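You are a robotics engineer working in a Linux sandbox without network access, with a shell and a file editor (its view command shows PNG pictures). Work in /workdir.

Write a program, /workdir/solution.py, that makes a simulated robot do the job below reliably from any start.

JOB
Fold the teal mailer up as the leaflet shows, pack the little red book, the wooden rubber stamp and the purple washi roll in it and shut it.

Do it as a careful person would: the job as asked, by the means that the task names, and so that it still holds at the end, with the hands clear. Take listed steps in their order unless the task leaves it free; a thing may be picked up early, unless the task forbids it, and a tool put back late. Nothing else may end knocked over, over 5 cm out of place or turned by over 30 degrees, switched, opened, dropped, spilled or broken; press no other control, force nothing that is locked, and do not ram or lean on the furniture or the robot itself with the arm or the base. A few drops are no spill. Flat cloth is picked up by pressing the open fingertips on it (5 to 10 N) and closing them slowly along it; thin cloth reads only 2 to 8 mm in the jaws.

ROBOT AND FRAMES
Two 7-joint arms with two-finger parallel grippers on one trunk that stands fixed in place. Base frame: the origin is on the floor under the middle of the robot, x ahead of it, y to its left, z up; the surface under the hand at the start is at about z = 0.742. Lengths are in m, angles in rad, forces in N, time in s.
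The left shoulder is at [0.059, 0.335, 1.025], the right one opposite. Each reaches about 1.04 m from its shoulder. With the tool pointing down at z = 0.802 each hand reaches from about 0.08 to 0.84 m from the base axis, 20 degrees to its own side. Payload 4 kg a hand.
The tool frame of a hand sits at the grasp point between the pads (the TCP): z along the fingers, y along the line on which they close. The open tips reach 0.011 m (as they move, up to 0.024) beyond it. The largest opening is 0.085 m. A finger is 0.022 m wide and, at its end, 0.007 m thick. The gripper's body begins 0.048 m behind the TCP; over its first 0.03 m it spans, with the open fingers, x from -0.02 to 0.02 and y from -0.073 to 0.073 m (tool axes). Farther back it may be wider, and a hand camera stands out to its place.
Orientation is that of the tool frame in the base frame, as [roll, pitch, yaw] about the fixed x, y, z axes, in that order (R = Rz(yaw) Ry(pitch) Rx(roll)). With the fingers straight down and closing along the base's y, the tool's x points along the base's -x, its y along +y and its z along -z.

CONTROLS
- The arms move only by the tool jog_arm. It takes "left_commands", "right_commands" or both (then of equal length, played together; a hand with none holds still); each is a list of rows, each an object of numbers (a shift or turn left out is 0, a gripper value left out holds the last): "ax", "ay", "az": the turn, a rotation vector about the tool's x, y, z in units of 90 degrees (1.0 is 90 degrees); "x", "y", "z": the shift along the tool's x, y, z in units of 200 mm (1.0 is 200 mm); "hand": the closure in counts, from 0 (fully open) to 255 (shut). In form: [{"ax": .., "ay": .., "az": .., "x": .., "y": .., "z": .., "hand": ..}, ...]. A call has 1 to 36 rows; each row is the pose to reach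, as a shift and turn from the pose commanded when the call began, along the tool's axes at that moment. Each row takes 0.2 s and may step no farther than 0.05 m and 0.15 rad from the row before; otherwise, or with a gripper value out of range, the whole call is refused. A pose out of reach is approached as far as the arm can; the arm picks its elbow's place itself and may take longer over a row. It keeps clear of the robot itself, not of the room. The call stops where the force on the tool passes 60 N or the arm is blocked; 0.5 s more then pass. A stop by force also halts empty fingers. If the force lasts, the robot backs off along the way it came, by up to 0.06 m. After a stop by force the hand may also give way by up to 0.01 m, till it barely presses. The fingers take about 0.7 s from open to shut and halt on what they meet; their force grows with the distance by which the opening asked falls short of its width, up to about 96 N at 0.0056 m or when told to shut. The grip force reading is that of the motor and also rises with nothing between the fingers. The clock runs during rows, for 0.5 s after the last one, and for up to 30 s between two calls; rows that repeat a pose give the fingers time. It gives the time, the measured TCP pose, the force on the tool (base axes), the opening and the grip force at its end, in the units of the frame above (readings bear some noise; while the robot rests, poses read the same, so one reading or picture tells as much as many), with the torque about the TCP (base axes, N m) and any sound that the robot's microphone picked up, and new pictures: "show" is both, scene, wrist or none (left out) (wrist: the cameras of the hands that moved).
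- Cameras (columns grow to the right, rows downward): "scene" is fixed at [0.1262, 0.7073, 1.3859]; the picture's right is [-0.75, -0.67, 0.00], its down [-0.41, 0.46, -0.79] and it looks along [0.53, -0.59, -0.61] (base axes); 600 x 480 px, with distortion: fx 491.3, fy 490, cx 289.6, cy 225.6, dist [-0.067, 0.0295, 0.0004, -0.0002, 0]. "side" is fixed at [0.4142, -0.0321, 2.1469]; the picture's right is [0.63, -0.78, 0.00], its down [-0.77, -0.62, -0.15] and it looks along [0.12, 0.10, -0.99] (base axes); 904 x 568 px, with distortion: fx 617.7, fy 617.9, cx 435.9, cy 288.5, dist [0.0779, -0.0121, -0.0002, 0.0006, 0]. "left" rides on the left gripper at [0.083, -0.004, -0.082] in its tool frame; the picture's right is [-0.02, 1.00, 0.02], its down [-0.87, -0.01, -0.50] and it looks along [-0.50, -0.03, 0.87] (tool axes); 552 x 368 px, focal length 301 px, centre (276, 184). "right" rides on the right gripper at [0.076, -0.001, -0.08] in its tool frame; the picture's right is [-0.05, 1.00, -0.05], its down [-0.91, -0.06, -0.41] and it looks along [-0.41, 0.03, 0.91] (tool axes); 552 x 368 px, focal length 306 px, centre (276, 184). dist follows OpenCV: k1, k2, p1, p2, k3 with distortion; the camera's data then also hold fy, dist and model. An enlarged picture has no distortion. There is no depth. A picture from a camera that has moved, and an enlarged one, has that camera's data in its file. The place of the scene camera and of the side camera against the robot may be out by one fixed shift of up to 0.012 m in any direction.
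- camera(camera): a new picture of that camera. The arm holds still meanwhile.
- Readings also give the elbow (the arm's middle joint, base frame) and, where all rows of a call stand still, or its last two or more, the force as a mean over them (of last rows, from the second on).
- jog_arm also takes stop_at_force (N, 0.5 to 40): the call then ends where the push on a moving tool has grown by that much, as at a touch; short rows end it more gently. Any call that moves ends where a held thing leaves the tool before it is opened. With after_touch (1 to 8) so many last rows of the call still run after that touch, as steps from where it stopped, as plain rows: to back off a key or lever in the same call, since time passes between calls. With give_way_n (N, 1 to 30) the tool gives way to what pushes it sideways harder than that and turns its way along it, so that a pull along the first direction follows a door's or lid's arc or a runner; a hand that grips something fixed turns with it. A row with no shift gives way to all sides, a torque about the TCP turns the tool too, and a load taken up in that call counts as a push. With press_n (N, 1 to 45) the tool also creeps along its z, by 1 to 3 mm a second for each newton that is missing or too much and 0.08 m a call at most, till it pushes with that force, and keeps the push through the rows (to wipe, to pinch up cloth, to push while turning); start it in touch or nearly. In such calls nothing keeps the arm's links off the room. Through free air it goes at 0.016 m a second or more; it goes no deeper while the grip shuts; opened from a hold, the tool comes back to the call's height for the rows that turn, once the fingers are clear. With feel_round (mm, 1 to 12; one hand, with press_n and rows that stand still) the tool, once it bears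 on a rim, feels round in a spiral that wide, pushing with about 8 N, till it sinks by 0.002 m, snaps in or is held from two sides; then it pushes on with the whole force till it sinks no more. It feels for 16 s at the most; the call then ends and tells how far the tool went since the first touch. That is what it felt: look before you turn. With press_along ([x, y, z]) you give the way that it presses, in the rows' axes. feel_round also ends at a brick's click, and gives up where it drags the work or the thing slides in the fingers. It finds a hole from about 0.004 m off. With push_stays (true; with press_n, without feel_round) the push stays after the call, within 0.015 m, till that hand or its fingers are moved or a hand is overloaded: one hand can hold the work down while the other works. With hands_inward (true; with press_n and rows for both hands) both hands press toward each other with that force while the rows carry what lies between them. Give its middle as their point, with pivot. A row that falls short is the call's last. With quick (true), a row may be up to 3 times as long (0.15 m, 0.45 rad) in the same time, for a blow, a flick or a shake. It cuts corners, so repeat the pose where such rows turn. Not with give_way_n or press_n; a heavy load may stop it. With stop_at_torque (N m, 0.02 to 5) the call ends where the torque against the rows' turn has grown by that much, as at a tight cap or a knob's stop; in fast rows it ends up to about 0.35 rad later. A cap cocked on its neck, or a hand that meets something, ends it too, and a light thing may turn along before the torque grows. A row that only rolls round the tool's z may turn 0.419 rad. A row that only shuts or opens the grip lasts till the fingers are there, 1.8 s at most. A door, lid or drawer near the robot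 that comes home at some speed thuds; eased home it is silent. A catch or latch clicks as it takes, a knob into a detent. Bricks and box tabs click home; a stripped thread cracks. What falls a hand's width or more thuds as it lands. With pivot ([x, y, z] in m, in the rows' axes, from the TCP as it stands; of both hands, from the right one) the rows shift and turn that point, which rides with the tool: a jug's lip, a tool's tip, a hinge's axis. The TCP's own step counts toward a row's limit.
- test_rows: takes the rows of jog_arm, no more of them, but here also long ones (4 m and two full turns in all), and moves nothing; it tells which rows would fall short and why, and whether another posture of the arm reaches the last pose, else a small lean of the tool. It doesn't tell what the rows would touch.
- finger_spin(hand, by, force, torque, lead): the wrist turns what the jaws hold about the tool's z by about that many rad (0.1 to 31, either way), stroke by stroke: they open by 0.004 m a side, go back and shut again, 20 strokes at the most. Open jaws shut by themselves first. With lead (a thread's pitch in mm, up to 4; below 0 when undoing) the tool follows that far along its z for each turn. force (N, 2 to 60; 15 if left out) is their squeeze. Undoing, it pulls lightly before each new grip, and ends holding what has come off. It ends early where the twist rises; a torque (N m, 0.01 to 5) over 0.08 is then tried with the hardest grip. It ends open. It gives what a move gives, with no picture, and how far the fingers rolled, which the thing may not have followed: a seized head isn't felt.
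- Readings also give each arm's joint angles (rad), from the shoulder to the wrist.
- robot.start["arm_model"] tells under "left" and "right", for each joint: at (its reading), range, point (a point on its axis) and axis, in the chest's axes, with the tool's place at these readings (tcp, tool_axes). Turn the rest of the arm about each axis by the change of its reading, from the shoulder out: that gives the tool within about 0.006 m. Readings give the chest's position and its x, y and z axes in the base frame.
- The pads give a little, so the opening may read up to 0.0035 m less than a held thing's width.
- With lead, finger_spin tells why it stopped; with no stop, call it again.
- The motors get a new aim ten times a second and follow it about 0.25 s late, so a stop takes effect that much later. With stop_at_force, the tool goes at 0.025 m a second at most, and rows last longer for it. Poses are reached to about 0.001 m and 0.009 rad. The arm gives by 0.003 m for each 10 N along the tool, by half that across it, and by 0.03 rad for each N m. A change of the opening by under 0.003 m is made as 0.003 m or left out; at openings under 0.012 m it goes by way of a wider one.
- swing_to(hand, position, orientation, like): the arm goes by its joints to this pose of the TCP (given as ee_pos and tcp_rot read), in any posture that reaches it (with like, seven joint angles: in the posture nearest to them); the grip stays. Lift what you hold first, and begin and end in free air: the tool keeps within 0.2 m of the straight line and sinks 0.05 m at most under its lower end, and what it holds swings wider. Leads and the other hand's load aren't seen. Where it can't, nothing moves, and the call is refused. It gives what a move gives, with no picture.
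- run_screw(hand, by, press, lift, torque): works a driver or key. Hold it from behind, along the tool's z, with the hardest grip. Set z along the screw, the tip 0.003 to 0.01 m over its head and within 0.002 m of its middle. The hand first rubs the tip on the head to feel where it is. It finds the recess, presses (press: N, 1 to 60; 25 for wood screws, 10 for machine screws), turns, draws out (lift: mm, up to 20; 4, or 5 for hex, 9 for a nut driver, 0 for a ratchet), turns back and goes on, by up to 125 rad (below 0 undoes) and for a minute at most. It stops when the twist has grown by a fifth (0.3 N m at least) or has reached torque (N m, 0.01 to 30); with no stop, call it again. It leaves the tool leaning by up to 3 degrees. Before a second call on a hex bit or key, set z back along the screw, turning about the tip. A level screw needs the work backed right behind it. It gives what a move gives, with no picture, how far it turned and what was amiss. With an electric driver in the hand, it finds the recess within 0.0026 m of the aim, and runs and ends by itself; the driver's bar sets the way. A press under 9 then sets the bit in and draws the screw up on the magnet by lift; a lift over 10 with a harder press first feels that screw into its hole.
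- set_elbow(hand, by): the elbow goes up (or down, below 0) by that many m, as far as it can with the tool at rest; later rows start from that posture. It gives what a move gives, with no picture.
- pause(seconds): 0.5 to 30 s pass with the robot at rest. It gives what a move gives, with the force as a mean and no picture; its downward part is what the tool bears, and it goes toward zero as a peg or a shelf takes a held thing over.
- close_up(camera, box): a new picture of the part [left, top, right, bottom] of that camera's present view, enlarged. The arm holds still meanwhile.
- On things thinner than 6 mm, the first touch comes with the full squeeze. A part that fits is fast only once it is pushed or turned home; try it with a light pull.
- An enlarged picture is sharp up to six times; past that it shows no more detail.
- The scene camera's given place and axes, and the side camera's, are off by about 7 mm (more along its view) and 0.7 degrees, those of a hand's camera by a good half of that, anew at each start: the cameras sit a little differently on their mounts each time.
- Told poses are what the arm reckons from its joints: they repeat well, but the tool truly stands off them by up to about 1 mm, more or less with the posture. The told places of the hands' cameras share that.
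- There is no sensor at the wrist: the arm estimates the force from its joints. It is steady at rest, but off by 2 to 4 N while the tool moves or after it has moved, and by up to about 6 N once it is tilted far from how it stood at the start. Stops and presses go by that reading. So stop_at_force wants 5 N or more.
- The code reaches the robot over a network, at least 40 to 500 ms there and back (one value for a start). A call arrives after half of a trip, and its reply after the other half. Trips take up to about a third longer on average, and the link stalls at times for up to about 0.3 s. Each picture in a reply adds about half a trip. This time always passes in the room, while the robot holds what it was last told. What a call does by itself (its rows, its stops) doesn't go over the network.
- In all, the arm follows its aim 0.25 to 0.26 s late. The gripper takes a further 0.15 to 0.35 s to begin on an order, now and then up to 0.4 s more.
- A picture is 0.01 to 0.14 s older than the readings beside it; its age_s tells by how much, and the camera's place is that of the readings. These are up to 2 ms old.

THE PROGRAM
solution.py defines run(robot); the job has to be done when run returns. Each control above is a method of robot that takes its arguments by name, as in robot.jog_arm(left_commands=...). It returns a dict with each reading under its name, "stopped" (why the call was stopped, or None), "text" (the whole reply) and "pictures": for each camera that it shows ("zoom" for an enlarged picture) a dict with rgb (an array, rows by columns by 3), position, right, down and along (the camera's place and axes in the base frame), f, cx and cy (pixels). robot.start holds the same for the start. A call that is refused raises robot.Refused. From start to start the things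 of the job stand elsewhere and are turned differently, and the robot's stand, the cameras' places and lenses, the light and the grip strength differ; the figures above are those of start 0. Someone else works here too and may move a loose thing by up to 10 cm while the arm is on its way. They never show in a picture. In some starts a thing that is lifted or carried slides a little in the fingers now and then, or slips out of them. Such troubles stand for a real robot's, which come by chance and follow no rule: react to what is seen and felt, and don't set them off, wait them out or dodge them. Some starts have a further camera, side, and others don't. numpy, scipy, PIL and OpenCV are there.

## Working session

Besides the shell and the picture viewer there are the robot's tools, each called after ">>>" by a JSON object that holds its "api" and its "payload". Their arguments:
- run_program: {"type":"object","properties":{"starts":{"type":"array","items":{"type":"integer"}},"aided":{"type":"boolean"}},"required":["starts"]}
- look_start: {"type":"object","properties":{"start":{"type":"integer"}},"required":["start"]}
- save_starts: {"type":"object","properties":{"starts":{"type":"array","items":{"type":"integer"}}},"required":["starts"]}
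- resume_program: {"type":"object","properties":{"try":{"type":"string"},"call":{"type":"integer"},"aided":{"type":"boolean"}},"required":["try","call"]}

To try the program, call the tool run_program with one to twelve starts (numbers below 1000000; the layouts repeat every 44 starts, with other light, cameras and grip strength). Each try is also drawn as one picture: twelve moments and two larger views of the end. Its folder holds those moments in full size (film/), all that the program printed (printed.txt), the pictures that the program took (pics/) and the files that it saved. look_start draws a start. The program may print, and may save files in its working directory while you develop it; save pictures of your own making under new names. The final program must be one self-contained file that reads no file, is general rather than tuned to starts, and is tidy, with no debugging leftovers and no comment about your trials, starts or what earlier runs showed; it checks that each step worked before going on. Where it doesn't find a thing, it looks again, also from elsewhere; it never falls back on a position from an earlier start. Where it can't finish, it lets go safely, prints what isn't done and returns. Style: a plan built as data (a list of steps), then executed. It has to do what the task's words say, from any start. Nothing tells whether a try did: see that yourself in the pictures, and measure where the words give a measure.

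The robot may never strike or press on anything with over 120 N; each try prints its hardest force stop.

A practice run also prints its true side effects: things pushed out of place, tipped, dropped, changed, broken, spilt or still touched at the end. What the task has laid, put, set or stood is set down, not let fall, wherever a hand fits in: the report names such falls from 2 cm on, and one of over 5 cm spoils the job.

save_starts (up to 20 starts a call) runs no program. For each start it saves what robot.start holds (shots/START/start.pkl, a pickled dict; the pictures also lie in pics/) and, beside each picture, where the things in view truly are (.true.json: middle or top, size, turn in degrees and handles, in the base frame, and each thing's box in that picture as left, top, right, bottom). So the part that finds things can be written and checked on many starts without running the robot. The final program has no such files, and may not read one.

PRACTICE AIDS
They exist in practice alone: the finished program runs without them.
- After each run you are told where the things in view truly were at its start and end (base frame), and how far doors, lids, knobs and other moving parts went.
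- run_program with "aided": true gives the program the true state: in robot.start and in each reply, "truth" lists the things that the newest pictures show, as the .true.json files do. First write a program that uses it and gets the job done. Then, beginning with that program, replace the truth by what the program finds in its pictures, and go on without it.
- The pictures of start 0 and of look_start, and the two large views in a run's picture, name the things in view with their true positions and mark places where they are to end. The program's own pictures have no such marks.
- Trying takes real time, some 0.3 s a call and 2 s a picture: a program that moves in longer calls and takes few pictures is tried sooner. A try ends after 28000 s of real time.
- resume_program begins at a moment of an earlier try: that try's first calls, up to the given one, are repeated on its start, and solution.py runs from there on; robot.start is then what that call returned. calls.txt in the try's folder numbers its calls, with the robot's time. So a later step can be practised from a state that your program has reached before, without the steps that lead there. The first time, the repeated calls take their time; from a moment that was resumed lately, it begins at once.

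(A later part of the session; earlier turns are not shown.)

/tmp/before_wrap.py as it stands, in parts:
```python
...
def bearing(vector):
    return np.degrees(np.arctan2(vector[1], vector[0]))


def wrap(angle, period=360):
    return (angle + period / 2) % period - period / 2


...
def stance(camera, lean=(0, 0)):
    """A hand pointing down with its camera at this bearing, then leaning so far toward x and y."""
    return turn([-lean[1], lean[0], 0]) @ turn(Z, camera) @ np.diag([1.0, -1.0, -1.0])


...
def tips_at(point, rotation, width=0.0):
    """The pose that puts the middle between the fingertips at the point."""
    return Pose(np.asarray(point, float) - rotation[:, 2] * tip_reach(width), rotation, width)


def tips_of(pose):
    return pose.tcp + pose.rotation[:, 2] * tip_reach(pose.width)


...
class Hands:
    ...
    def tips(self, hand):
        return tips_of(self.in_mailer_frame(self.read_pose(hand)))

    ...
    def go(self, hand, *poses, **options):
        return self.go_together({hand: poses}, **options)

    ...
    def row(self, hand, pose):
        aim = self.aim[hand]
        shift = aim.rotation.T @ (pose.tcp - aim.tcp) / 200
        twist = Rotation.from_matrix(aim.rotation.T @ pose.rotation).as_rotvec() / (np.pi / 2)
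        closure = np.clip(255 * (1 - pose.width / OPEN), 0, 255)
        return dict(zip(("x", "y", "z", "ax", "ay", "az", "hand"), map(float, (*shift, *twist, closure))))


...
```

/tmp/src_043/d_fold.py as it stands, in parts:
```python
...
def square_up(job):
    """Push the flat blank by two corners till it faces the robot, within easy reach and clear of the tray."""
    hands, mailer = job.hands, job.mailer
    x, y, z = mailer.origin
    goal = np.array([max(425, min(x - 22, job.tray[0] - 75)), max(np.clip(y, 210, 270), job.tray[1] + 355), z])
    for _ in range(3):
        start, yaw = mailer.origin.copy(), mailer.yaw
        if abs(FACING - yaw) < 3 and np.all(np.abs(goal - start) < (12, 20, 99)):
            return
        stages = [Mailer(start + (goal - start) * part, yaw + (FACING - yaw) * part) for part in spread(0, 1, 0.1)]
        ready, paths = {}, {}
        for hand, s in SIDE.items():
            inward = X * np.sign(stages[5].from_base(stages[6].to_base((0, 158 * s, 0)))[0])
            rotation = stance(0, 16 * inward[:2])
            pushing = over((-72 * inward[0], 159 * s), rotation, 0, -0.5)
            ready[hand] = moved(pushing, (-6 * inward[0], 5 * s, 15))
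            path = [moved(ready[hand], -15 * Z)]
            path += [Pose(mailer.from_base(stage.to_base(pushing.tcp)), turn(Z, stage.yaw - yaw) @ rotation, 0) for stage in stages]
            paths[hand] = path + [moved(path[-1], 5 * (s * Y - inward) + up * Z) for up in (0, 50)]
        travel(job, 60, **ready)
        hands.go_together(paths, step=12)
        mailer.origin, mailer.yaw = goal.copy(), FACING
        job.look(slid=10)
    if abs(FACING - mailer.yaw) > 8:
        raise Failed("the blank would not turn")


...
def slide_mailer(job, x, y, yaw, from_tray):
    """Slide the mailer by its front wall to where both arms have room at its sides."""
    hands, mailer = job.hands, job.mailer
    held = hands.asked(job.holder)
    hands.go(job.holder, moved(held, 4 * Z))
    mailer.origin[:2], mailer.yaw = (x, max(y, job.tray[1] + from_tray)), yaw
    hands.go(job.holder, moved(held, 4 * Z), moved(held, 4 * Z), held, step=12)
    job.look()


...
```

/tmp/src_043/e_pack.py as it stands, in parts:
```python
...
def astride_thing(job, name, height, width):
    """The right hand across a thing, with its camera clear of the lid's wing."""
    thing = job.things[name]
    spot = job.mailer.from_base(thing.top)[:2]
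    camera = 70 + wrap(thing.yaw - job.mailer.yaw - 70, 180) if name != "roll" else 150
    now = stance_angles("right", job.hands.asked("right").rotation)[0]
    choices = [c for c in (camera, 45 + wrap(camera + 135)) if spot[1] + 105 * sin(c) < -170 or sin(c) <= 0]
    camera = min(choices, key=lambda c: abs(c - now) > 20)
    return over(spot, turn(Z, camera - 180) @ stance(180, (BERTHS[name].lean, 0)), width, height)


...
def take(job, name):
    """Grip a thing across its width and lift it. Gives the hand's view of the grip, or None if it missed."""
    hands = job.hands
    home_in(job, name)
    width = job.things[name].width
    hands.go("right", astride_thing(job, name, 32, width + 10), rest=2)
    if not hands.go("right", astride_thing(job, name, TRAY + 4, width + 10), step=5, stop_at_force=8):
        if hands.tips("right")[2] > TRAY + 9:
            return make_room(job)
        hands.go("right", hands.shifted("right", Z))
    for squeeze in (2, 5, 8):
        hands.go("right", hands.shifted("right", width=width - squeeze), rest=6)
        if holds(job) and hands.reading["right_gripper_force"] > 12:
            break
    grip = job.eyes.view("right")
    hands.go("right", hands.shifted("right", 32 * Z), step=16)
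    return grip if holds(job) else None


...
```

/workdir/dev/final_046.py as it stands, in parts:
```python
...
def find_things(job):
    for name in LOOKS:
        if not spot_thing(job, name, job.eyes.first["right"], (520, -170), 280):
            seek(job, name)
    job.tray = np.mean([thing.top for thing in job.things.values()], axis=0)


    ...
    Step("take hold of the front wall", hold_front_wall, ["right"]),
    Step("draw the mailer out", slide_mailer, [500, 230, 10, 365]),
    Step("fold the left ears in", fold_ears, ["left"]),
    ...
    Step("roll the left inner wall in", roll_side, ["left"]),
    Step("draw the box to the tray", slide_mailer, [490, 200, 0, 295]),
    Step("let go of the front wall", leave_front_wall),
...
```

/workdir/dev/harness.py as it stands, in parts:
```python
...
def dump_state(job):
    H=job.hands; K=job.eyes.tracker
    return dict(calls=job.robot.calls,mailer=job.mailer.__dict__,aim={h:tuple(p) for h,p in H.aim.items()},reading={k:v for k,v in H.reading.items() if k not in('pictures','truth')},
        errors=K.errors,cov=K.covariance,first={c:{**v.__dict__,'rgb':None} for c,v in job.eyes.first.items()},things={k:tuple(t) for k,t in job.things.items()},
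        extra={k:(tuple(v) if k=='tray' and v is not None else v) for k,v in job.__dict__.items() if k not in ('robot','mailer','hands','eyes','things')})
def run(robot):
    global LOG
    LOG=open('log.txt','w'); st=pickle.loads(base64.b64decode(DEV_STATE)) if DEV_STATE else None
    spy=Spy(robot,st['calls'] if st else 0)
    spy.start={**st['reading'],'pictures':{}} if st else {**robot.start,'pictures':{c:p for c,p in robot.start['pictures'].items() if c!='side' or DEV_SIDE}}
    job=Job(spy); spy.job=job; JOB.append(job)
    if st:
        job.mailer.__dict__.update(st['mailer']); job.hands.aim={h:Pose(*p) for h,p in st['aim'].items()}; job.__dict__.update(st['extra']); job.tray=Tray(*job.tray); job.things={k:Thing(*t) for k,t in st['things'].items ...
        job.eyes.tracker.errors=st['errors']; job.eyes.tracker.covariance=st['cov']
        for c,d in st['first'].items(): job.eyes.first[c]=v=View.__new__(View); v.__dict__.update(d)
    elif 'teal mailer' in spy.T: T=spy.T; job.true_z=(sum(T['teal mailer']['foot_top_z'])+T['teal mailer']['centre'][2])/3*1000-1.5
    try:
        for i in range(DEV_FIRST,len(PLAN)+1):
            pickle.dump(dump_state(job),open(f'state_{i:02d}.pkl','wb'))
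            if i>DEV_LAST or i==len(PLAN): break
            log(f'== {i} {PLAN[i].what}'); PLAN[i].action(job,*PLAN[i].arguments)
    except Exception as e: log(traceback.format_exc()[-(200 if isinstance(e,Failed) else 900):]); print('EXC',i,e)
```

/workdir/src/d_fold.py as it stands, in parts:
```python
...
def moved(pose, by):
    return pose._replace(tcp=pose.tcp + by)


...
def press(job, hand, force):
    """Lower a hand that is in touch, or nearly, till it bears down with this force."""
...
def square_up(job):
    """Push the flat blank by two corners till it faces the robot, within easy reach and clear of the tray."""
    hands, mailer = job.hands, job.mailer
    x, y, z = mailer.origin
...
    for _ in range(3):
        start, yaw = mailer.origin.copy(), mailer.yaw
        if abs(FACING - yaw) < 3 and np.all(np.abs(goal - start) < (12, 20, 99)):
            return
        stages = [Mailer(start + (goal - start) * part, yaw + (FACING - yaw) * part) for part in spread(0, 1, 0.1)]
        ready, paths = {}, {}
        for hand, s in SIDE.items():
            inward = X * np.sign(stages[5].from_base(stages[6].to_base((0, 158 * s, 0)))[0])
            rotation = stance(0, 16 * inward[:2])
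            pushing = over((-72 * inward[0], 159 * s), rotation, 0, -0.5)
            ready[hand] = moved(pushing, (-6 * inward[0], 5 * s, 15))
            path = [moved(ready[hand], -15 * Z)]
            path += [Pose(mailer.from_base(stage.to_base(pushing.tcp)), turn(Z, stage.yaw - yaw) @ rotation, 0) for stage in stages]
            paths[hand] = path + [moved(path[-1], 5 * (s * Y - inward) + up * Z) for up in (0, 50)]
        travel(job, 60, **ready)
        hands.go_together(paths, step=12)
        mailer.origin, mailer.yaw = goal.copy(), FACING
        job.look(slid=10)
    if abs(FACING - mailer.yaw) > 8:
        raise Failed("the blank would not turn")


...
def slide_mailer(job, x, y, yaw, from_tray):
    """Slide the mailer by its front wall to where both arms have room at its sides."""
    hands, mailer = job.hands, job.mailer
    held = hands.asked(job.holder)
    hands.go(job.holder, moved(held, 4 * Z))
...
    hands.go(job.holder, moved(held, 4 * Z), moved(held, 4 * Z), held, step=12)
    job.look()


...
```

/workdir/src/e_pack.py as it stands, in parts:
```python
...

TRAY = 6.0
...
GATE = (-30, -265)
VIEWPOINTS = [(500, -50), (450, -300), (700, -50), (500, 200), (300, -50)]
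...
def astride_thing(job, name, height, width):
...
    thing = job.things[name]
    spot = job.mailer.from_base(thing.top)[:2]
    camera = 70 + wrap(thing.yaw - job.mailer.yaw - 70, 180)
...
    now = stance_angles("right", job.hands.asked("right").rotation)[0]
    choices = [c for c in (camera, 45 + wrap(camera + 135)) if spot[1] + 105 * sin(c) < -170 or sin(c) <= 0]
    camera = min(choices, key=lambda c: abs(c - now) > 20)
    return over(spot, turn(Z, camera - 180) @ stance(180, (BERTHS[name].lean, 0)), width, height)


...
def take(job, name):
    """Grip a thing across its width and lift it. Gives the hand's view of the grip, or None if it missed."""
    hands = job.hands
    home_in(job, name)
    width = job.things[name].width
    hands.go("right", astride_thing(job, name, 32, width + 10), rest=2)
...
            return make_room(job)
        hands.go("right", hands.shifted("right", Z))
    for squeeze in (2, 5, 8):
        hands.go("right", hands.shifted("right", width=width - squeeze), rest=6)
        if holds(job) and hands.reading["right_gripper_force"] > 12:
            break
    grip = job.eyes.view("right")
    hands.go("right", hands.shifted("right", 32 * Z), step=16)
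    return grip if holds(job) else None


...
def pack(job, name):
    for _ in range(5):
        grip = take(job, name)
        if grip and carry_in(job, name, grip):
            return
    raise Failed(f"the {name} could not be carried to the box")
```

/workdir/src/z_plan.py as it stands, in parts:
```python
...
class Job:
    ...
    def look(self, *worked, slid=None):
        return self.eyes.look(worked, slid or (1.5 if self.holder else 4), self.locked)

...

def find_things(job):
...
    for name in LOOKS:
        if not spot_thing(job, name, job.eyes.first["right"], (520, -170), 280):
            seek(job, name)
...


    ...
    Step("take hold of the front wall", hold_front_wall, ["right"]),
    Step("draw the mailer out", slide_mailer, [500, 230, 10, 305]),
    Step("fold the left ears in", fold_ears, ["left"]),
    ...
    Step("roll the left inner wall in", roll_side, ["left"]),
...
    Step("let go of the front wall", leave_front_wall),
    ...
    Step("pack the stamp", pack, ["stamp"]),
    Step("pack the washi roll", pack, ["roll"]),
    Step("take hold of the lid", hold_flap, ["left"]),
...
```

```bash
cd /workdir && python3 - <<'E'
def sub(f,a,b):
    s=open(f).read(); assert s.count(a)==1,(f,a,s.count(a)); open(f,'w').write(s.replace(a,b))
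e='src/e_pack.py'; z='src/z_plan.py'; d='src/d_fold.py'
sub(e,'TRAY = 6.0\n','TRAY = 6.0\nTray = namedtuple("Tray", "middle yaw left_edge")\n')
sub(e,'''    """The right hand across a thing, with its camera clear of the lid's wing."""''','''    """The right hand across a thing, with its camera clear of the lid's wing. The roll is taken clear of the tray's handles."""''')
sub(e,'''    camera = 70 + wrap(thing.yaw - job.mailer.yaw - 70, 180) if name != "roll" else 150
''','''    camera = 70 + wrap(thing.yaw - job.mailer.yaw - 70, 180)
    if name == "roll":
        camera = min((150, 90), key=lambda c: abs(wrap(job.tray.yaw - job.mailer.yaw - c, 180)))
''')
sub(e,'''    if not hands.go("right", astride_thing(job, name, TRAY + 4, width + 10), step=5, stop_at_force=8):
        if hands.tips("right")[2] > TRAY + 9:
''','''    low = astride_thing(job, name, TRAY + 4, width + 10)
    if not hands.go("right", low, step=5, stop_at_force=8):
        if hands.tips("right")[2] > tips_of(low)[2] + 5:
''')
sub(z,'''    job.tray = np.mean([thing.top for thing in job.things.values()], axis=0)
''','''    row = np.array([thing.top[:2] for thing in job.things.values()])
    middle = row.mean(axis=0)
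    job.tray = Tray(middle, bearing(np.linalg.svd(row - middle)[2][0]), max(middle[1] + 60, row[:, 1].max() + 35))
''')
sub(z,'def find_things(job):\n','def find_things(job):\n    """Find the things. They lie in a row, which shows where their tray is and which way it runs."""\n')
sub(z,'[500, 230, 10, 365]','[500, 230, 10, 305]'); sub(z,'[490, 200, 0, 295]','[490, 200, 0, 235]')
sub(d,'job.tray[0] - 75','job.tray.middle[0] - 75'); sub(d,'job.tray[1] + 355','job.tray.left_edge + 295'); sub(d,'job.tray[1] + from_tray','job.tray.left_edge + from_tray')
h='dev/harness.py'
sub(h,"extra={k:v for k,v in job.__dict__.items()","extra={k:(tuple(v) if k=='tray' and v is not None else v) for k,v in job.__dict__.items()")
sub(h,"job.__dict__.update(st['extra']);","job.__dict__.update(st['extra']); job.tray=Tray(*job.tray);")
E
grep -n "tray" src/*.py dev/dry.py | cut -c1-170; dev/final; SIDE=1 dev/b2
```

```text
src/d_fold.py:180:    """Push the flat blank by two corners till it faces the robot, within easy reach and clear of the tray."""
src/d_fold.py:183:    goal = np.array([max(425, min(x - 22, job.tray.middle[0] - 75)), max(np.clip(y, 210, 270), job.tray.left_edge + 295), z])
src/d_fold.py:280:def slide_mailer(job, x, y, yaw, from_tray):
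src/d_fold.py:285:    mailer.origin[:2], mailer.yaw = (x, max(y, job.tray.left_edge + from_tray)), yaw
src/e_pack.py:35:    """The right hand across a thing, with its camera clear of the lid's wing. The roll is taken clear of the tray's handles."""
src/e_pack.py:40:        camera = min((150, 90), key=lambda c: abs(wrap(job.tray.yaw - job.mailer.yaw - c, 180)))
src/z_plan.py:16:        self.things, self.tray, self.covered = {}, None, 0.0
src/z_plan.py:62:    """Find the things. They lie in a row, which shows where their tray is and which way it runs."""
src/z_plan.py:68:    job.tray = Tray(middle, bearing(np.linalg.svd(row - middle)[2][0]), max(middle[1] + 60, row[:, 1].max() + 35))
src/z_plan.py:112:    Step("draw the box to the tray", slide_mailer, [490, 200, 0, 235]),
dev/dry.py:116:    f=Fake(); job=S.DryJob(f); f.job=job; job.mailer.origin=np.array([x,y,742.]); job.mailer.yaw=yaw; job.tray=np.array([x+75,y-365,750])
dev/dry.py:119:    if first>=19: job.tray[1]=y-295
unused def run
1687 lines 140 max width 0 over 140
```

>>> {"api": "run_program", "payload": {"starts": [33,77,26,70], "aided": true}}

```text
start 33: the program ran to its end; ended at 787 s after 394 calls; force stops 0; side effects: none; picture: runs/049_start33/film.png
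truly, at the start (base frame, m): teal mailer middle [0.356, 0.245, 0.742], turned -74.0 degrees; little red book middle [0.342, -0.292, 0.755], turned -105.0 degrees; teal mailer inside top [0.36, 0.246, 0.744], turned -74.0 degrees; wooden rubber stamp middle [0.348, -0.203, 0.756], turned 76.0 degrees; purple washi roll middle [0.331, -0.11, 0.755], turned 81.0 degrees; teal mailer lid middle [0.539, 0.295, 0.742], turned to -0.0 degrees (shut 90.0, open 0.0); teal mailer tuck flap middle [0.626, 0.32, 0.742], turned to -0.0 degrees (shut 90.0, open 0.0); teal mailer back wall middle [0.449, 0.27, 0.742], turned to -0.0 degrees (shut 90.0, open 0.0); teal mailer right lid wing middle [0.569, 0.185, 0.742], turned to 0.0 degrees (shut 90.0, open 0.0); teal mailer left lid wing middle [0.508, 0.405, 0.742], turned to 0.0 degrees (shut 90.0, open 0.0); folded red t-shirt middle [0.579, -0.34, 0.771]; teal mailer right back ear middle [0.48, 0.153, 0.742], turned to 0.0 degrees (shut 90.0, open 0.0); folded red t-shirt middle [0.58, -0.331, 0.751]; teal mailer left back ear middle [0.414, 0.387, 0.742], turned to 0.0 degrees (shut 90.0, open 0.0); order board middle [0.329, -0.21, 0.748], turned 180.0 degrees; teal mailer right inner wall middle [0.414, 0.038, 0.742], turned to 0.0 degrees (shut 90.0, open 0.0)
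truly, at the end (base frame, m): teal mailer middle [0.508, 0.2, 0.742], turned -90.0 degrees; little red book middle [0.512, 0.249, 0.751], turned 177.0 degrees; teal mailer inside top [0.512, 0.2, 0.744], turned -90.0 degrees; wooden rubber stamp middle [0.484, 0.172, 0.752], turned 90.0 degrees; purple washi roll middle [0.535, 0.169, 0.752], turned 170.0 degrees; teal mailer left wall top middle [0.509, 0.295, 0.815], turned to 87.4 degrees (shut 90.0, open 0.0); teal mailer right wall top middle [0.508, 0.104, 0.815], turned to 87.3 degrees (shut 90.0, open 0.0); teal mailer left lid wing middle [0.51, 0.286, 0.786], turned to 92.1 degrees (shut 90.0, open 0.0); teal mailer right back ear middle [0.54, 0.104, 0.777], turned to 89.5 degrees (shut 90.0, open 0.0); teal mailer lid middle [0.509, 0.2, 0.813], turned to 91.5 degrees (shut 90.0, open 0.0); teal mailer left front ear middle [0.476, 0.295, 0.778], turned to 89.5 degrees (shut 90.0, open 0.0); teal mailer left inner wall middle [0.508, 0.291, 0.78], turned to 92.1 degrees (shut 90.0, open 0.0); teal mailer left outer wall middle [0.509, 0.298, 0.779], turned to 89.6 degrees (shut 90.0, open 0.0); teal mailer right outer wall middle [0.508, 0.101, 0.779], turned to 89.6 degrees (shut 90.0, open 0.0); teal mailer right lid wing middle [0.51, 0.115, 0.786], turned to 94.9 degrees (shut 90.0, open 0.0); teal mailer right inner wall middle [0.508, 0.108, 0.78], turned to 92.1 degrees (shut 90.0, open 0.0)
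truly, parts that move: teal mailer lid turns from 90 (shut) to 0 (open) degrees: -0 at the start, -26.5 to 91.5 on the way, 91.5 at the end; teal mailer tuck flap turns from 90 (shut) to 0 (open) degrees: -0 at the start, -0.8 to 115 on the way, 88.2 at the end; teal mailer back wall turns from 90 (shut) to 0 (open) degrees: -0 at the start, -0 to 163.2 on the way, 90.8 at the end; teal mailer right lid wing turns from 90 (shut) to 0 (open) degrees: 0 at the start, 0 to 161.8 on the way, 94.9 at the end; teal mailer left lid wing turns from 90 (shut) to 0 (open) degrees: 0 at the start, 0 to 157.7 on the way, 92.1 at the end; teal mailer right back ear turns from 90 (shut) to 0 (open) degrees: 0 at the start, -78.8 to 163.7 on the way, 89.5 at the end; teal mailer left back ear turns from 90 (shut) to 0 (open) degrees: 0 at the start, -78.8 to 163 on the way, 89.5 at the end; teal mailer right inner wall turns from 90 (shut) to 0 (open) degrees: 0 at the start, 0 to 107.4 on the way, 92.1 at the end

start 77: the program ran to its end; ended at 789 s after 406 calls; force stops 0; side effects: none; picture: runs/049_start77/film.png
truly, at the start (base frame, m): teal mailer middle [0.356, 0.245, 0.742], turned -74.0 degrees; little red book middle [0.342, -0.292, 0.755], turned -105.0 degrees; teal mailer inside top [0.36, 0.246, 0.744], turned -74.0 degrees; wooden rubber stamp middle [0.348, -0.203, 0.756], turned 76.0 degrees; purple washi roll middle [0.331, -0.11, 0.755], turned 81.0 degrees; folded red t-shirt middle [0.579, -0.34, 0.771]; teal mailer right back ear middle [0.48, 0.153, 0.742], turned to 0.0 degrees (shut 90.0, open 0.0); teal mailer right lid wing middle [0.569, 0.185, 0.742], turned to 0.0 degrees (shut 90.0, open 0.0); folded red t-shirt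 middle [0.58, -0.331, 0.751]; teal mailer back wall middle [0.449, 0.27, 0.742], turned to -0.0 degrees (shut 90.0, open 0.0); teal mailer lid middle [0.539, 0.295, 0.742], turned to -0.0 degrees (shut 90.0, open 0.0); order board middle [0.329, -0.21, 0.748], turned 180.0 degrees; teal mailer right outer wall middle [0.393, 0.115, 0.742], turned to -0.0 degrees (shut 90.0, open 0.0); teal mailer right wall top middle [0.403, 0.076, 0.742], turned to 0.0 degrees (shut 90.0, open 0.0); teal mailer tuck flap middle [0.626, 0.32, 0.742], turned to -0.0 degrees (shut 90.0, open 0.0); teal mailer right inner wall middle [0.414, 0.038, 0.742], turned to 0.0 degrees (shut 90.0, open 0.0)
truly, at the end (base frame, m): teal mailer middle [0.501, 0.199, 0.742], turned -90.0 degrees; little red book middle [0.503, 0.247, 0.751], turned 179.0 degrees; teal mailer inside top [0.505, 0.199, 0.744], turned -90.0 degrees; wooden rubber stamp middle [0.48, 0.172, 0.752], turned -90.0 degrees; purple washi roll middle [0.527, 0.169, 0.752], turned 166.0 degrees; teal mailer left wall top middle [0.5, 0.295, 0.815], turned to 87.8 degrees (shut 90.0, open 0.0); teal mailer right wall top middle [0.502, 0.104, 0.815], turned to 88.4 degrees (shut 90.0, open 0.0); teal mailer left lid wing middle [0.502, 0.285, 0.786], turned to 94.0 degrees (shut 90.0, open 0.0); teal mailer lid middle [0.501, 0.199, 0.813], turned to 91.5 degrees (shut 90.0, open 0.0); teal mailer left front ear middle [0.467, 0.294, 0.778], turned to 89.5 degrees (shut 90.0, open 0.0); teal mailer right back ear middle [0.534, 0.105, 0.777], turned to 89.5 degrees (shut 90.0, open 0.0); teal mailer left inner wall middle [0.5, 0.291, 0.78], turned to 91.6 degrees (shut 90.0, open 0.0); teal mailer left outer wall middle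 [0.5, 0.298, 0.779], turned to 89.6 degrees (shut 90.0, open 0.0); teal mailer right outer wall middle [0.502, 0.101, 0.779], turned to 89.6 degrees (shut 90.0, open 0.0); teal mailer right lid wing middle [0.503, 0.114, 0.786], turned to 92.7 degrees (shut 90.0, open 0.0); teal mailer left back ear middle [0.532, 0.295, 0.777], turned to 89.5 degrees (shut 90.0, open 0.0)
truly, parts that move: teal mailer right back ear turns from 90 (shut) to 0 (open) degrees: 0 at the start, -78.8 to 162.7 on the way, 89.5 at the end; teal mailer right lid wing turns from 90 (shut) to 0 (open) degrees: 0 at the start, 0 to 158.4 on the way, 92.7 at the end; teal mailer back wall turns from 90 (shut) to 0 (open) degrees: -0 at the start, -0 to 163.1 on the way, 90.8 at the end; teal mailer lid turns from 90 (shut) to 0 (open) degrees: -0 at the start, -26.4 to 91.5 on the way, 91.5 at the end; teal mailer right outer wall turns from 90 (shut) to 0 (open) degrees: -0 at the start, -0 to 90.4 on the way, 89.6 at the end; teal mailer right wall top turns from 90 (shut) to 0 (open) degrees: 0 at the start, -0.4 to 99.2 on the way, 88.4 at the end; teal mailer tuck flap turns from 90 (shut) to 0 (open) degrees: -0 at the start, -1.5 to 121.3 on the way, 88.2 at the end; teal mailer right inner wall turns from 90 (shut) to 0 (open) degrees: 0 at the start, 0 to 100.4 on the way, 91.1 at the end

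start 26: the program ran to its end; ended at 679 s after 390 calls; force stops 0; side effects: none; picture: runs/049_start26/film.png
truly, at the start (base frame, m): teal mailer middle [0.413, 0.16, 0.743], turned -127.0 degrees; little red book middle [0.472, -0.267, 0.755], turned -158.0 degrees; teal mailer inside top [0.416, 0.158, 0.745], turned -127.0 degrees; wooden rubber stamp middle [0.38, -0.25, 0.756], turned 30.0 degrees; purple washi roll middle [0.322, -0.217, 0.756], turned 159.0 degrees; teal mailer back wall middle [0.489, 0.103, 0.743], turned to -0.0 degrees (shut 90.0, open 0.0); teal mailer left back ear middle [0.561, 0.201, 0.743], turned to 0.0 degrees (shut 90.0, open 0.0); teal mailer lid middle [0.564, 0.046, 0.743], turned to -0.0 degrees (shut 90.0, open 0.0); teal mailer left lid wing middle [0.633, 0.138, 0.743], turned to 0.0 degrees (shut 90.0, open 0.0); teal mailer left outer wall middle [0.494, 0.268, 0.743], turned to -0.0 degrees (shut 90.0, open 0.0); teal mailer left wall top middle [0.518, 0.3, 0.743], turned to 0.0 degrees (shut 90.0, open 0.0); teal mailer right back ear middle [0.415, 0.007, 0.743], turned to 0.0 degrees (shut 90.0, open 0.0); teal mailer left inner wall middle [0.541, 0.331, 0.743], turned to 0.0 degrees (shut 90.0, open 0.0); teal mailer tuck flap middle [0.636, -0.008, 0.743], turned to -0.0 degrees (shut 90.0, open 0.0); teal mailer right lid wing middle [0.495, -0.045, 0.743], turned to 0.0 degrees (shut 90.0, open 0.0); teal mailer front wall middle [0.337, 0.217, 0.743], turned to 0.0 degrees (shut 90.0, open 0.0)
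truly, at the end (base frame, m): teal mailer middle [0.534, 0.203, 0.743], turned -88.0 degrees; little red book middle [0.534, 0.254, 0.752], turned 1.0 degrees; teal mailer inside top [0.538, 0.203, 0.745], turned -88.0 degrees; wooden rubber stamp middle [0.513, 0.175, 0.753], turned 91.0 degrees; purple washi roll middle [0.553, 0.175, 0.762], turned -171.0 degrees; teal mailer left wall top middle [0.531, 0.298, 0.816], turned to 88.9 degrees (shut 90.0, open 0.0); teal mailer right wall top middle [0.537, 0.108, 0.816], turned to 88.2 degrees (shut 90.0, open 0.0); teal mailer left lid wing middle [0.532, 0.289, 0.788], turned to 91.9 degrees (shut 90.0, open 0.0); teal mailer lid middle [0.534, 0.203, 0.815], turned to 90.4 degrees (shut 90.0, open 0.0); teal mailer right back ear middle [0.569, 0.109, 0.778], turned to 89.5 degrees (shut 90.0, open 0.0); teal mailer left front ear middle [0.498, 0.297, 0.779], turned to 89.5 degrees (shut 90.0, open 0.0); teal mailer left inner wall middle [0.531, 0.294, 0.78], turned to 90.5 degrees (shut 90.0, open 0.0); teal mailer left outer wall middle [0.531, 0.302, 0.78], turned to 89.6 degrees (shut 90.0, open 0.0); teal mailer right outer wall middle [0.537, 0.105, 0.78], turned to 89.6 degrees (shut 90.0, open 0.0); teal mailer right lid wing middle [0.538, 0.118, 0.788], turned to 93.6 degrees (shut 90.0, open 0.0); teal mailer right inner wall middle [0.537, 0.112, 0.78], turned to 91.3 degrees (shut 90.0, open 0.0)
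truly, parts that move: teal mailer back wall turns from 90 (shut) to 0 (open) degrees: -0 at the start, -0 to 151 on the way, 90.8 at the end; teal mailer left back ear turns from 90 (shut) to 0 (open) degrees: 0 at the start, -33 to 159 on the way, 89.5 at the end; teal mailer lid turns from 90 (shut) to 0 (open) degrees: -0 at the start, -2.7 to 91.5 on the way, 90.4 at the end; teal mailer left lid wing turns from 90 (shut) to 0 (open) degrees: 0 at the start, 0 to 157.1 on the way, 91.9 at the end; teal mailer left outer wall turns from 90 (shut) to 0 (open) degrees: -0 at the start, -0 to 90.3 on the way, 89.6 at the end; teal mailer left wall top turns from 90 (shut) to 0 (open) degrees: 0 at the start, 0 to 99.2 on the way, 88.9 at the end; teal mailer right back ear turns from 90 (shut) to 0 (open) degrees: 0 at the start, -33 to 159.9 on the way, 89.5 at the end; teal mailer left inner wall turns from 90 (shut) to 0 (open) degrees: 0 at the start, 0 to 105.4 on the way, 90.5 at the end

start 70: the program ran to its end; ended at 840 s after 386 calls; force stops 0; side effects: none; picture: runs/049_start70/film.png
truly, at the start (base frame, m): teal mailer middle [0.413, 0.16, 0.743], turned -127.0 degrees; little red book middle [0.472, -0.267, 0.755], turned -158.0 degrees; teal mailer inside top [0.416, 0.158, 0.745], turned -127.0 degrees; wooden rubber stamp middle [0.38, -0.25, 0.756], turned 30.0 degrees; purple washi roll middle [0.322, -0.217, 0.756], turned 159.0 degrees; order board middle [0.402, -0.245, 0.749], turned -97.0 degrees; teal mailer left back ear middle [0.561, 0.201, 0.743], turned to 0.0 degrees (shut 90.0, open 0.0); teal mailer left outer wall middle [0.494, 0.268, 0.743], turned to -0.0 degrees (shut 90.0, open 0.0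); teal mailer back wall middle [0.489, 0.103, 0.743], turned to -0.0 degrees (shut 90.0, open 0.0); teal mailer left wall top middle [0.518, 0.3, 0.743], turned to 0.0 degrees (shut 90.0, open 0.0); teal mailer left lid wing middle [0.633, 0.138, 0.743], turned to 0.0 degrees (shut 90.0, open 0.0); teal mailer left inner wall middle [0.541, 0.331, 0.743], turned to 0.0 degrees (shut 90.0, open 0.0); teal mailer right lid wing middle [0.495, -0.045, 0.743], turned to 0.0 degrees (shut 90.0, open 0.0); teal mailer left front ear middle [0.41, 0.314, 0.743], turned to -0.0 degrees (shut 90.0, open 0.0); teal mailer lid middle [0.564, 0.046, 0.743], turned to -0.0 degrees (shut 90.0, open 0.0); teal mailer front wall middle [0.337, 0.217, 0.743], turned to 0.0 degrees (shut 90.0, open 0.0)
truly, at the end (base frame, m): teal mailer middle [0.498, 0.198, 0.743], turned -89.0 degrees; little red book middle [0.503, 0.244, 0.752], turned -2.0 degrees; teal mailer inside top [0.502, 0.198, 0.745], turned -89.0 degrees; wooden rubber stamp middle [0.476, 0.169, 0.753], turned 91.0 degrees; purple washi roll middle [0.525, 0.167, 0.753], turned -170.0 degrees; teal mailer left wall top middle [0.496, 0.293, 0.816], turned to 85.8 degrees (shut 90.0, open 0.0); teal mailer right wall top middle [0.5, 0.102, 0.816], turned to 86.7 degrees (shut 90.0, open 0.0); teal mailer left lid wing middle [0.498, 0.283, 0.787], turned to 93.6 degrees (shut 90.0, open 0.0); teal mailer lid middle [0.499, 0.198, 0.814], turned to 91.5 degrees (shut 90.0, open 0.0); teal mailer left front ear middle [0.464, 0.292, 0.779], turned to 89.5 degrees (shut 90.0, open 0.0); teal mailer right back ear middle [0.532, 0.103, 0.778], turned to 89.5 degrees (shut 90.0, open 0.0); teal mailer left inner wall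 middle [0.496, 0.289, 0.781], turned to 93.7 degrees (shut 90.0, open 0.0); teal mailer left outer wall middle [0.496, 0.296, 0.78], turned to 89.6 degrees (shut 90.0, open 0.0); teal mailer right outer wall middle [0.5, 0.099, 0.78], turned to 89.6 degrees (shut 90.0, open 0.0); teal mailer right lid wing middle [0.502, 0.113, 0.787], turned to 94.3 degrees (shut 90.0, open 0.0); teal mailer left back ear middle [0.528, 0.293, 0.778], turned to 89.5 degrees (shut 90.0, open 0.0)
truly, parts that move: teal mailer left back ear turns from 90 (shut) to 0 (open) degrees: 0 at the start, -78.8 to 163.7 on the way, 89.5 at the end; teal mailer left outer wall turns from 90 (shut) to 0 (open) degrees: -0 at the start, -0 to 90.4 on the way, 89.6 at the end; teal mailer back wall turns from 90 (shut) to 0 (open) degrees: -0 at the start, -0 to 163.3 on the way, 90.8 at the end; teal mailer left wall top turns from 90 (shut) to 0 (open) degrees: 0 at the start, 0 to 98 on the way, 85.8 at the end; teal mailer left lid wing turns from 90 (shut) to 0 (open) degrees: 0 at the start, 0 to 159.3 on the way, 93.6 at the end; teal mailer left inner wall turns from 90 (shut) to 0 (open) degrees: 0 at the start, 0 to 110.3 on the way, 93.7 at the end; teal mailer right lid wing turns from 90 (shut) to 0 (open) degrees: 0 at the start, 0 to 160.6 on the way, 94.3 at the end; teal mailer left front ear turns from 90 (shut) to 0 (open) degrees: -0 at the start, -78.9 to 171.6 on the way, 89.5 at the end
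```

```bash
cd /workdir && dev/s 49 26 8 8 | grep -v crease_down | cut -c1-170; dev/s 49 26 22 24 | grep -v "home_in\|travel\| take \|go_freely" | cut -c1-150; dev/tt '049*' 21 26 x,back,lid | cut -c1-260; dev/n 49 33 77 70
```

```text
# 049_start26
== 8 crease the back wall
69 123s let_go R(-12.3 -3.9 19.3) e(-0.0 -0.6 -0.2) F(0 -0 -2) w0.0
70 131s go_freely L(274.5 119.6 112.6) e(-0.1 0.3 -0.0) F(-2 -1 -1) w0.0 R(-0.8 -167.7 100.0) e(-0.5 -1.0 0.4) F(-2 -1 -2) w67.9
71 133s go_freely L(278.0 120.0 110.6) e(-0.3 0.1 -0.6) F(-1 -1 1) w0.0 R(-0.0 -172.4 15.0) e(-0.0 -0.1 -0.9) F(1 -3 -1) w71.4
72 135s hold_down R(2.8 -170.3 8.2) e(2.8 0.4 11.7) F(-3 -1 18) w61.2 g5
73 136s press R(2.8 -170.7 7.7) e(2.8 1.3 12.2) F(-3 -2 19) w69.8 g8
74 137s press R(2.8 -170.7 7.5) e(2.8 1.3 14.8) F(-2 -2 22) w69.8 g9
77 LOOK(0 -3 0) 0.98
78 143s overfold_back L(27.7 9.4 52.5) e(0.6 -0.6 -0.4) F(2 1 2) w0.0 rF(-3 -2 22)
96 181s overfold_back L(160.5 219.2 212.0) e(-0.5 -0.8 0.4) F(-1 -1 -1) w0.0 rF(-2 -2 23)
97 182s let_go R(-0.6 -169.0 21.4) e(-0.4 -0.5 -0.8) F(1 -3 -3) w68.6 J(0.2 1.0 -0.4 1.5 -0.3 0.7 -1.4)
   ! stopped in row 3 (right hand): the held thing left the tool
98 183s let_go L(160.1 220.5 211.4) e(-0.9 0.6 -0.2) F(-1 -1 -1) w0.0 R(-0.0 -169.0 21.6) e(0.2 -0.5 -0.6) F(1 -3 -4) w68.6
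101 LOOK(-3 -1 1) 0.89 front=82 back=97[92] lid=-0[8] lbe=-22[-15] rbe=-20[-15]
# 049_start26
== 22 pack the book
236   FIND book 0.83 (-20 -468 22 22) w51.9 ERR(0 -1 0 0 0) 
238   FIND book 0.81 (-21 -468 22 22) w51.9 ERR(-1 -1 0 0 0) 
244 437s carry_in R(-30.3 -265.2 43.8) e(-0.2 -0.1 0.5) F(1 -3 -2) w51.9 g14
245 440s carry_in R(-15.5 11.8 102.4) e(-0.5 -0.1 0.1) F(-2 -1 -3) w51.9 g13
248 LOOK(0 -1 0) 0.94 book(-17 13 107 0)
   SEAT 0.97 scale - 0 (-2.1 0.5 5.7) tilt 0
250 443s carry_in R(5.5 12.5 27.4) e(0.5 0.5 0.1) F(1 0 -2) w51.9 g13
251 445s set_down R(5.2 11.8 5.3) e(0.2 -0.2 1.0) F(0 -1 0) w51.9 g14
252 447s set_down R(4.9 12.0 5.8) e(0.0 0.0 0.4) F(1 -1 -2) w57.3
253 450s push_book_aside L(-1.2 105.2 25.2) e(-1.1 0.3 0.1) F(1 1 1) w0.0
254 453s push_book_aside R(4.7 11.9 30.9) e(-0.6 -0.1 0.1) F(2 -1 -2) w0.0
255 457s push_book_aside R(4.8 8.5 12.0) e(-0.2 0.4 0.0) F(2 -3 -1) w0.0
256 459s push_book_aside L(-0.7 184.6 84.9) e(-0.7 -0.4 -0.1) F(2 0 -1) w0.0
257 460s carry_in R(4.6 8.3 86.4) e(-0.4 0.2 -0.6) F(-1 -1 -1) w0.0
258 461s box_is_fuller R(-15.6 0.7 105.5) e(-0.6 0.6 0.6) F(2 -2 -1) w84.6
260 464s box_is_fuller R(-30.3 -265.1 110.2) e(-0.3 -0.1 0.3) F(0 -2 -1) w84.6
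   COVERED 4180 True
== 23 pack the stamp
264   FIND stamp 0.79 (-111 -449 23 -60) w47.6 ERR(0 -1 -1 0 -0) 
266   FIND stamp 0.75 (-112 -448 23 -60) w47.7 ERR(-1 0 -1 0 0) 
272 483s carry_in R(-29.4 -264.3 46.2) e(0.6 0.6 0.1) F(1 -2 -2) w48.0 g12
273 486s carry_in R(-21.1 -27.0 104.4) e(-0.0 -0.0 -0.7) F(-1 0 -2) w48.0 g12
276 LOOK(3 1 -1) 0.91 book(1 49 10 -2) stamp(-24 -28 111 -90)
   SEAT 0.87 scale - 0 (0.3 1.4 7.7) tilt 7
278 488s carry_in R(-21.4 -27.7 30.1) e(-0.5 -0.7 0.0) F(-1 1 0) w48.0 g12
279 491s set_down R(-20.6 -27.1 8.1) e(0.3 -0.2 1.0) F(1 0 -1) w48.0 g13
280 493s set_down R(-20.5 -27.1 8.0) e(0.4 -0.3 0.0) F(1 0 -1) w53.0
281 494s carry_in R(-21.2 -27.1 83.8) e(-0.3 -0.3 0.8) F(0 0 0) w53.0
282 496s box_is_fuller R(-14.9 -0.0 105.6) e(0.1 -0.0 0.6) F(-1 0 -1) w85.0
284 498s box_is_fuller R(-29.9 -265.5 110.8) e(0.1 -0.5 0.8) F(1 -1 -1) w85.0
   COVERED 6286 True
== 24 pack the washi roll
288   FIND roll 0.84 (-167 -419 22 0) w49.3 ERR(2 -1 -1 0 0) 
290   FIND roll 0.81 (-167 -419 22 0) w48.7 ERR(2 -1 -1 0 0) 
296 515s carry_in R(-29.8 -264.8 49.7) e(0.2 0.1 1.1) F(0 0 -3) w48.4 g20
297 518s carry_in R(-14.9 -29.3 107.4) e(0.2 -0.3 -0.2) F(2 -4 -2) w48.4 g20
300 LOOK(0 0 -0) 0.92 stamp(-21 -27 11 -90) roll(-18 -29 111 9)
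   SEAT 0.82 scale - 0 (-3.8 1.0 4.8) tilt 8
302 520s carry_in R(29.1 -29.1 32.3) e(0.1 -0.2 -0.3) F(2 -1 -4) w48.4 g21
303 522s set_down R(28.8 -28.7 26.8) e(-0.2 0.2 17.2) F(0 1 -2) w48.4 g20 J(0.7 1.2 -0.7 0.8 1.0 1.4 1.9)
   ! stopped in row 5 (right hand): the force on the tool changed by as much as was asked
304 524s set_down R(28.5 -28.7 27.8) e(-0.1 -0.1 0.1) F(0 1 -2) w53.4
305 526s carry_in R(28.7 -29.2 103.1) e(0.2 -0.6 0.5) F(0 -1 -1) w53.4
306 527s box_is_fuller R(-15.0 0.3 104.8) e(-0.0 0.3 -0.2) F(1 -3 0) w85.0
308 530s box_is_fuller R(-30.8 -265.2 110.3) e(-0.8 -0.2 0.3) F(-1 -1 -1) w85.0
   COVERED 7670 True
049:26 [22] 0,90,6 [23] 4,89,6 [24] 0,89,6 [25] 12,89,5 3,88,5 [26] 2,88,6 -0,88,6
049:33 [22] 0,89,-7 [23] 0,89,-7 [24] 0,89,-7 [25] 0,88,-7 1,88,-7 [26] 3,88,-6 2,88,-6
049:70 [22] 0,90,-6 [23] 0,90,-6 [24] 0,90,-6 [25] 0,84,-6 0,88,-7 [26] 2,88,-7 1,88,-6
049:77 [22] 0,90,-8 [23] -0,90,-8 [24] 0,90,-8 [25] 0,89,-8 0,89,-9 [26] 2,89,-8 2,89,-8
#### 33
2: 0 FIND book NONE (-153 -515 13 0)
2: 2 FIND stamp NONE (-124 -431 14 0)
2: 4 FIND roll NONE (-116 -337 13 0)
24: ! stopped in row 8 (right hand): the force on the tool changed by as much as was asked
lift calls 6 9 looks 1 3 0 4 4 3 2 2 2 2 t 785s
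#### 77
2: 0 FIND book NONE (-157 -517 12 0)
2: 2 FIND book NONE (-157 -517 12 0)
2: 4 FIND stamp NONE (-127 -433 13 0)
2: 6 FIND roll NONE (-118 -339 12 0)
22: ! stopped in row 8 (right hand): the force on the tool changed by as much as was asked
23: 272 FIND stamp NONE (-186 -429 16 0)
lift calls 6 9 looks 1 3 0 4 4 3 2 2 2 2 t 788s
#### 70
2: 0 FIND stamp NONE (222 -348 16 0)
2: 2 FIND roll NONE (156 -357 16 0)
lift calls 5 9 looks 1 3 0 4 4 3 2 2 2 2 t 837s
```

```bash
cd /workdir && cat >> src/e_pack.py <<'E'


def pack_under_lid(job, name):
    """Pack a thing whose place is at the back. If the hand has to brush the lid aside, the other holds the box down meanwhile."""
    hands, on_wall = job.hands, tips_at((-20, 91, 80), stance(12, (0, 54)))
    if job.mailer.bend["back"] + job.mailer.bend["lid"] < 88:
        return pack(job, name)
    job.look()
    hands.go("left", moved(on_wall, (0, 60, 30)), moved(on_wall, 25 * Z))
    hands.go("left", on_wall, step=5)
    press(job, "left", 12)
    pack(job, name)
    hands.go("left", moved(on_wall, 25 * Z), moved(on_wall, (20, 95, 25)), step=20)
E
sed -i 's/Step("pack the washi roll", pack, /Step("pack the washi roll", pack_under_lid, /' src/z_plan.py; dev/final; SIDE=1 dev/b2 49:26 24
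```

```text
unused def run
1700 lines 140 max width 0 over 140
resume 049_start26 call 284
```

>>> {"api": "resume_program", "payload": {"try": "049_start26", "call": 284, "aided": true}}

```text
start 26: the program ran to its end; ended at 689 s after 113 calls; force stops 0; side effects: none; picture: runs/050_start26/film.png
truly, at the start (base frame, m): teal mailer middle [0.413, 0.16, 0.743], turned -127.0 degrees; little red book middle [0.472, -0.267, 0.755], turned -158.0 degrees; teal mailer inside top [0.416, 0.158, 0.745], turned -127.0 degrees; wooden rubber stamp middle [0.38, -0.25, 0.756], turned 30.0 degrees; purple washi roll middle [0.322, -0.217, 0.756], turned 159.0 degrees; teal mailer back wall middle [0.489, 0.103, 0.743], turned to -0.0 degrees (shut 90.0, open 0.0); teal mailer left back ear middle [0.561, 0.201, 0.743], turned to 0.0 degrees (shut 90.0, open 0.0); teal mailer lid middle [0.564, 0.046, 0.743], turned to -0.0 degrees (shut 90.0, open 0.0); teal mailer left lid wing middle [0.633, 0.138, 0.743], turned to 0.0 degrees (shut 90.0, open 0.0); teal mailer left outer wall middle [0.494, 0.268, 0.743], turned to -0.0 degrees (shut 90.0, open 0.0); teal mailer left wall top middle [0.518, 0.3, 0.743], turned to 0.0 degrees (shut 90.0, open 0.0); teal mailer right back ear middle [0.415, 0.007, 0.743], turned to 0.0 degrees (shut 90.0, open 0.0); teal mailer left inner wall middle [0.541, 0.331, 0.743], turned to 0.0 degrees (shut 90.0, open 0.0); teal mailer tuck flap middle [0.636, -0.008, 0.743], turned to -0.0 degrees (shut 90.0, open 0.0); teal mailer right lid wing middle [0.495, -0.045, 0.743], turned to 0.0 degrees (shut 90.0, open 0.0); teal mailer front wall middle [0.337, 0.217, 0.743], turned to 0.0 degrees (shut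 90.0, open 0.0)
truly, at the end (base frame, m): teal mailer middle [0.522, 0.201, 0.743], turned -90.0 degrees; little red book middle [0.524, 0.249, 0.752], turned -1.0 degrees; teal mailer inside top [0.526, 0.201, 0.745], turned -90.0 degrees; wooden rubber stamp middle [0.5, 0.175, 0.753], turned 91.0 degrees; purple washi roll middle [0.55, 0.17, 0.753], turned -169.0 degrees; teal mailer left wall top middle [0.521, 0.297, 0.816], turned to 88.9 degrees (shut 90.0, open 0.0); teal mailer right wall top middle [0.522, 0.106, 0.816], turned to 88.2 degrees (shut 90.0, open 0.0); teal mailer left lid wing middle [0.522, 0.287, 0.788], turned to 93.1 degrees (shut 90.0, open 0.0); teal mailer lid middle [0.522, 0.201, 0.815], turned to 89.9 degrees (shut 90.0, open 0.0); teal mailer left front ear middle [0.488, 0.296, 0.779], turned to 89.5 degrees (shut 90.0, open 0.0); teal mailer right back ear middle [0.554, 0.106, 0.778], turned to 89.5 degrees (shut 90.0, open 0.0); teal mailer left inner wall middle [0.521, 0.293, 0.78], turned to 90.5 degrees (shut 90.0, open 0.0); teal mailer left outer wall middle [0.521, 0.3, 0.78], turned to 89.6 degrees (shut 90.0, open 0.0); teal mailer right outer wall middle [0.522, 0.103, 0.78], turned to 89.6 degrees (shut 90.0, open 0.0); teal mailer right lid wing middle [0.523, 0.116, 0.788], turned to 93.4 degrees (shut 90.0, open 0.0); teal mailer right inner wall middle [0.522, 0.11, 0.78], turned to 91.3 degrees (shut 90.0, open 0.0)
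truly, parts that move: teal mailer back wall turns from 90 (shut) to 0 (open) degrees: -0 at the start, -0 to 151 on the way, 90.9 at the end; teal mailer left back ear turns from 90 (shut) to 0 (open) degrees: 0 at the start, -33 to 159 on the way, 89.5 at the end; teal mailer lid turns from 90 (shut) to 0 (open) degrees: -0 at the start, -2.7 to 91.5 on the way, 89.9 at the end; teal mailer left lid wing turns from 90 (shut) to 0 (open) degrees: 0 at the start, 0 to 159.3 on the way, 93.1 at the end; teal mailer left outer wall turns from 90 (shut) to 0 (open) degrees: -0 at the start, -0 to 90.3 on the way, 89.6 at the end; teal mailer left wall top turns from 90 (shut) to 0 (open) degrees: 0 at the start, 0 to 99.2 on the way, 88.9 at the end; teal mailer right back ear turns from 90 (shut) to 0 (open) degrees: 0 at the start, -33 to 159.9 on the way, 89.5 at the end; teal mailer left inner wall turns from 90 (shut) to 0 (open) degrees: 0 at the start, 0 to 105.4 on the way, 90.5 at the end
```

```bash
cd /workdir && dev/s 50 26 24 24 | grep "under_lid\|press\|set_down\|!" | cut -c1-130; dev/final; cp solution.py dev/final_051.py
```

```text
288 501s pack_under_lid L(-20.7 92.0 104.4) e(-0.8 1.0 -0.6) F(1 1 -2) w0.0
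289 503s pack_under_lid L(-20.8 91.5 81.8) e(-0.9 0.6 1.7) F(1 0 5) w0.0
290 503s press L(-20.5 91.6 80.3) e(-0.6 0.7 3.3) F(0 2 8) w0.0
309 528s set_down lF(2 1 8) R(28.9 -29.2 10.4) e(-0.1 -0.3 0.8) F(-1 -1 0) w48.4 g21
310 530s set_down lF(2 1 8) R(28.5 -29.0 10.2) e(-0.4 -0.2 -0.3) F(0 -2 -2) w53.4
315 539s pack_under_lid L(-0.5 185.9 105.4) e(-0.6 -0.0 0.4) F(1 2 0) w0.0
unused def run
1700 lines 140 max width 0 over 140
```

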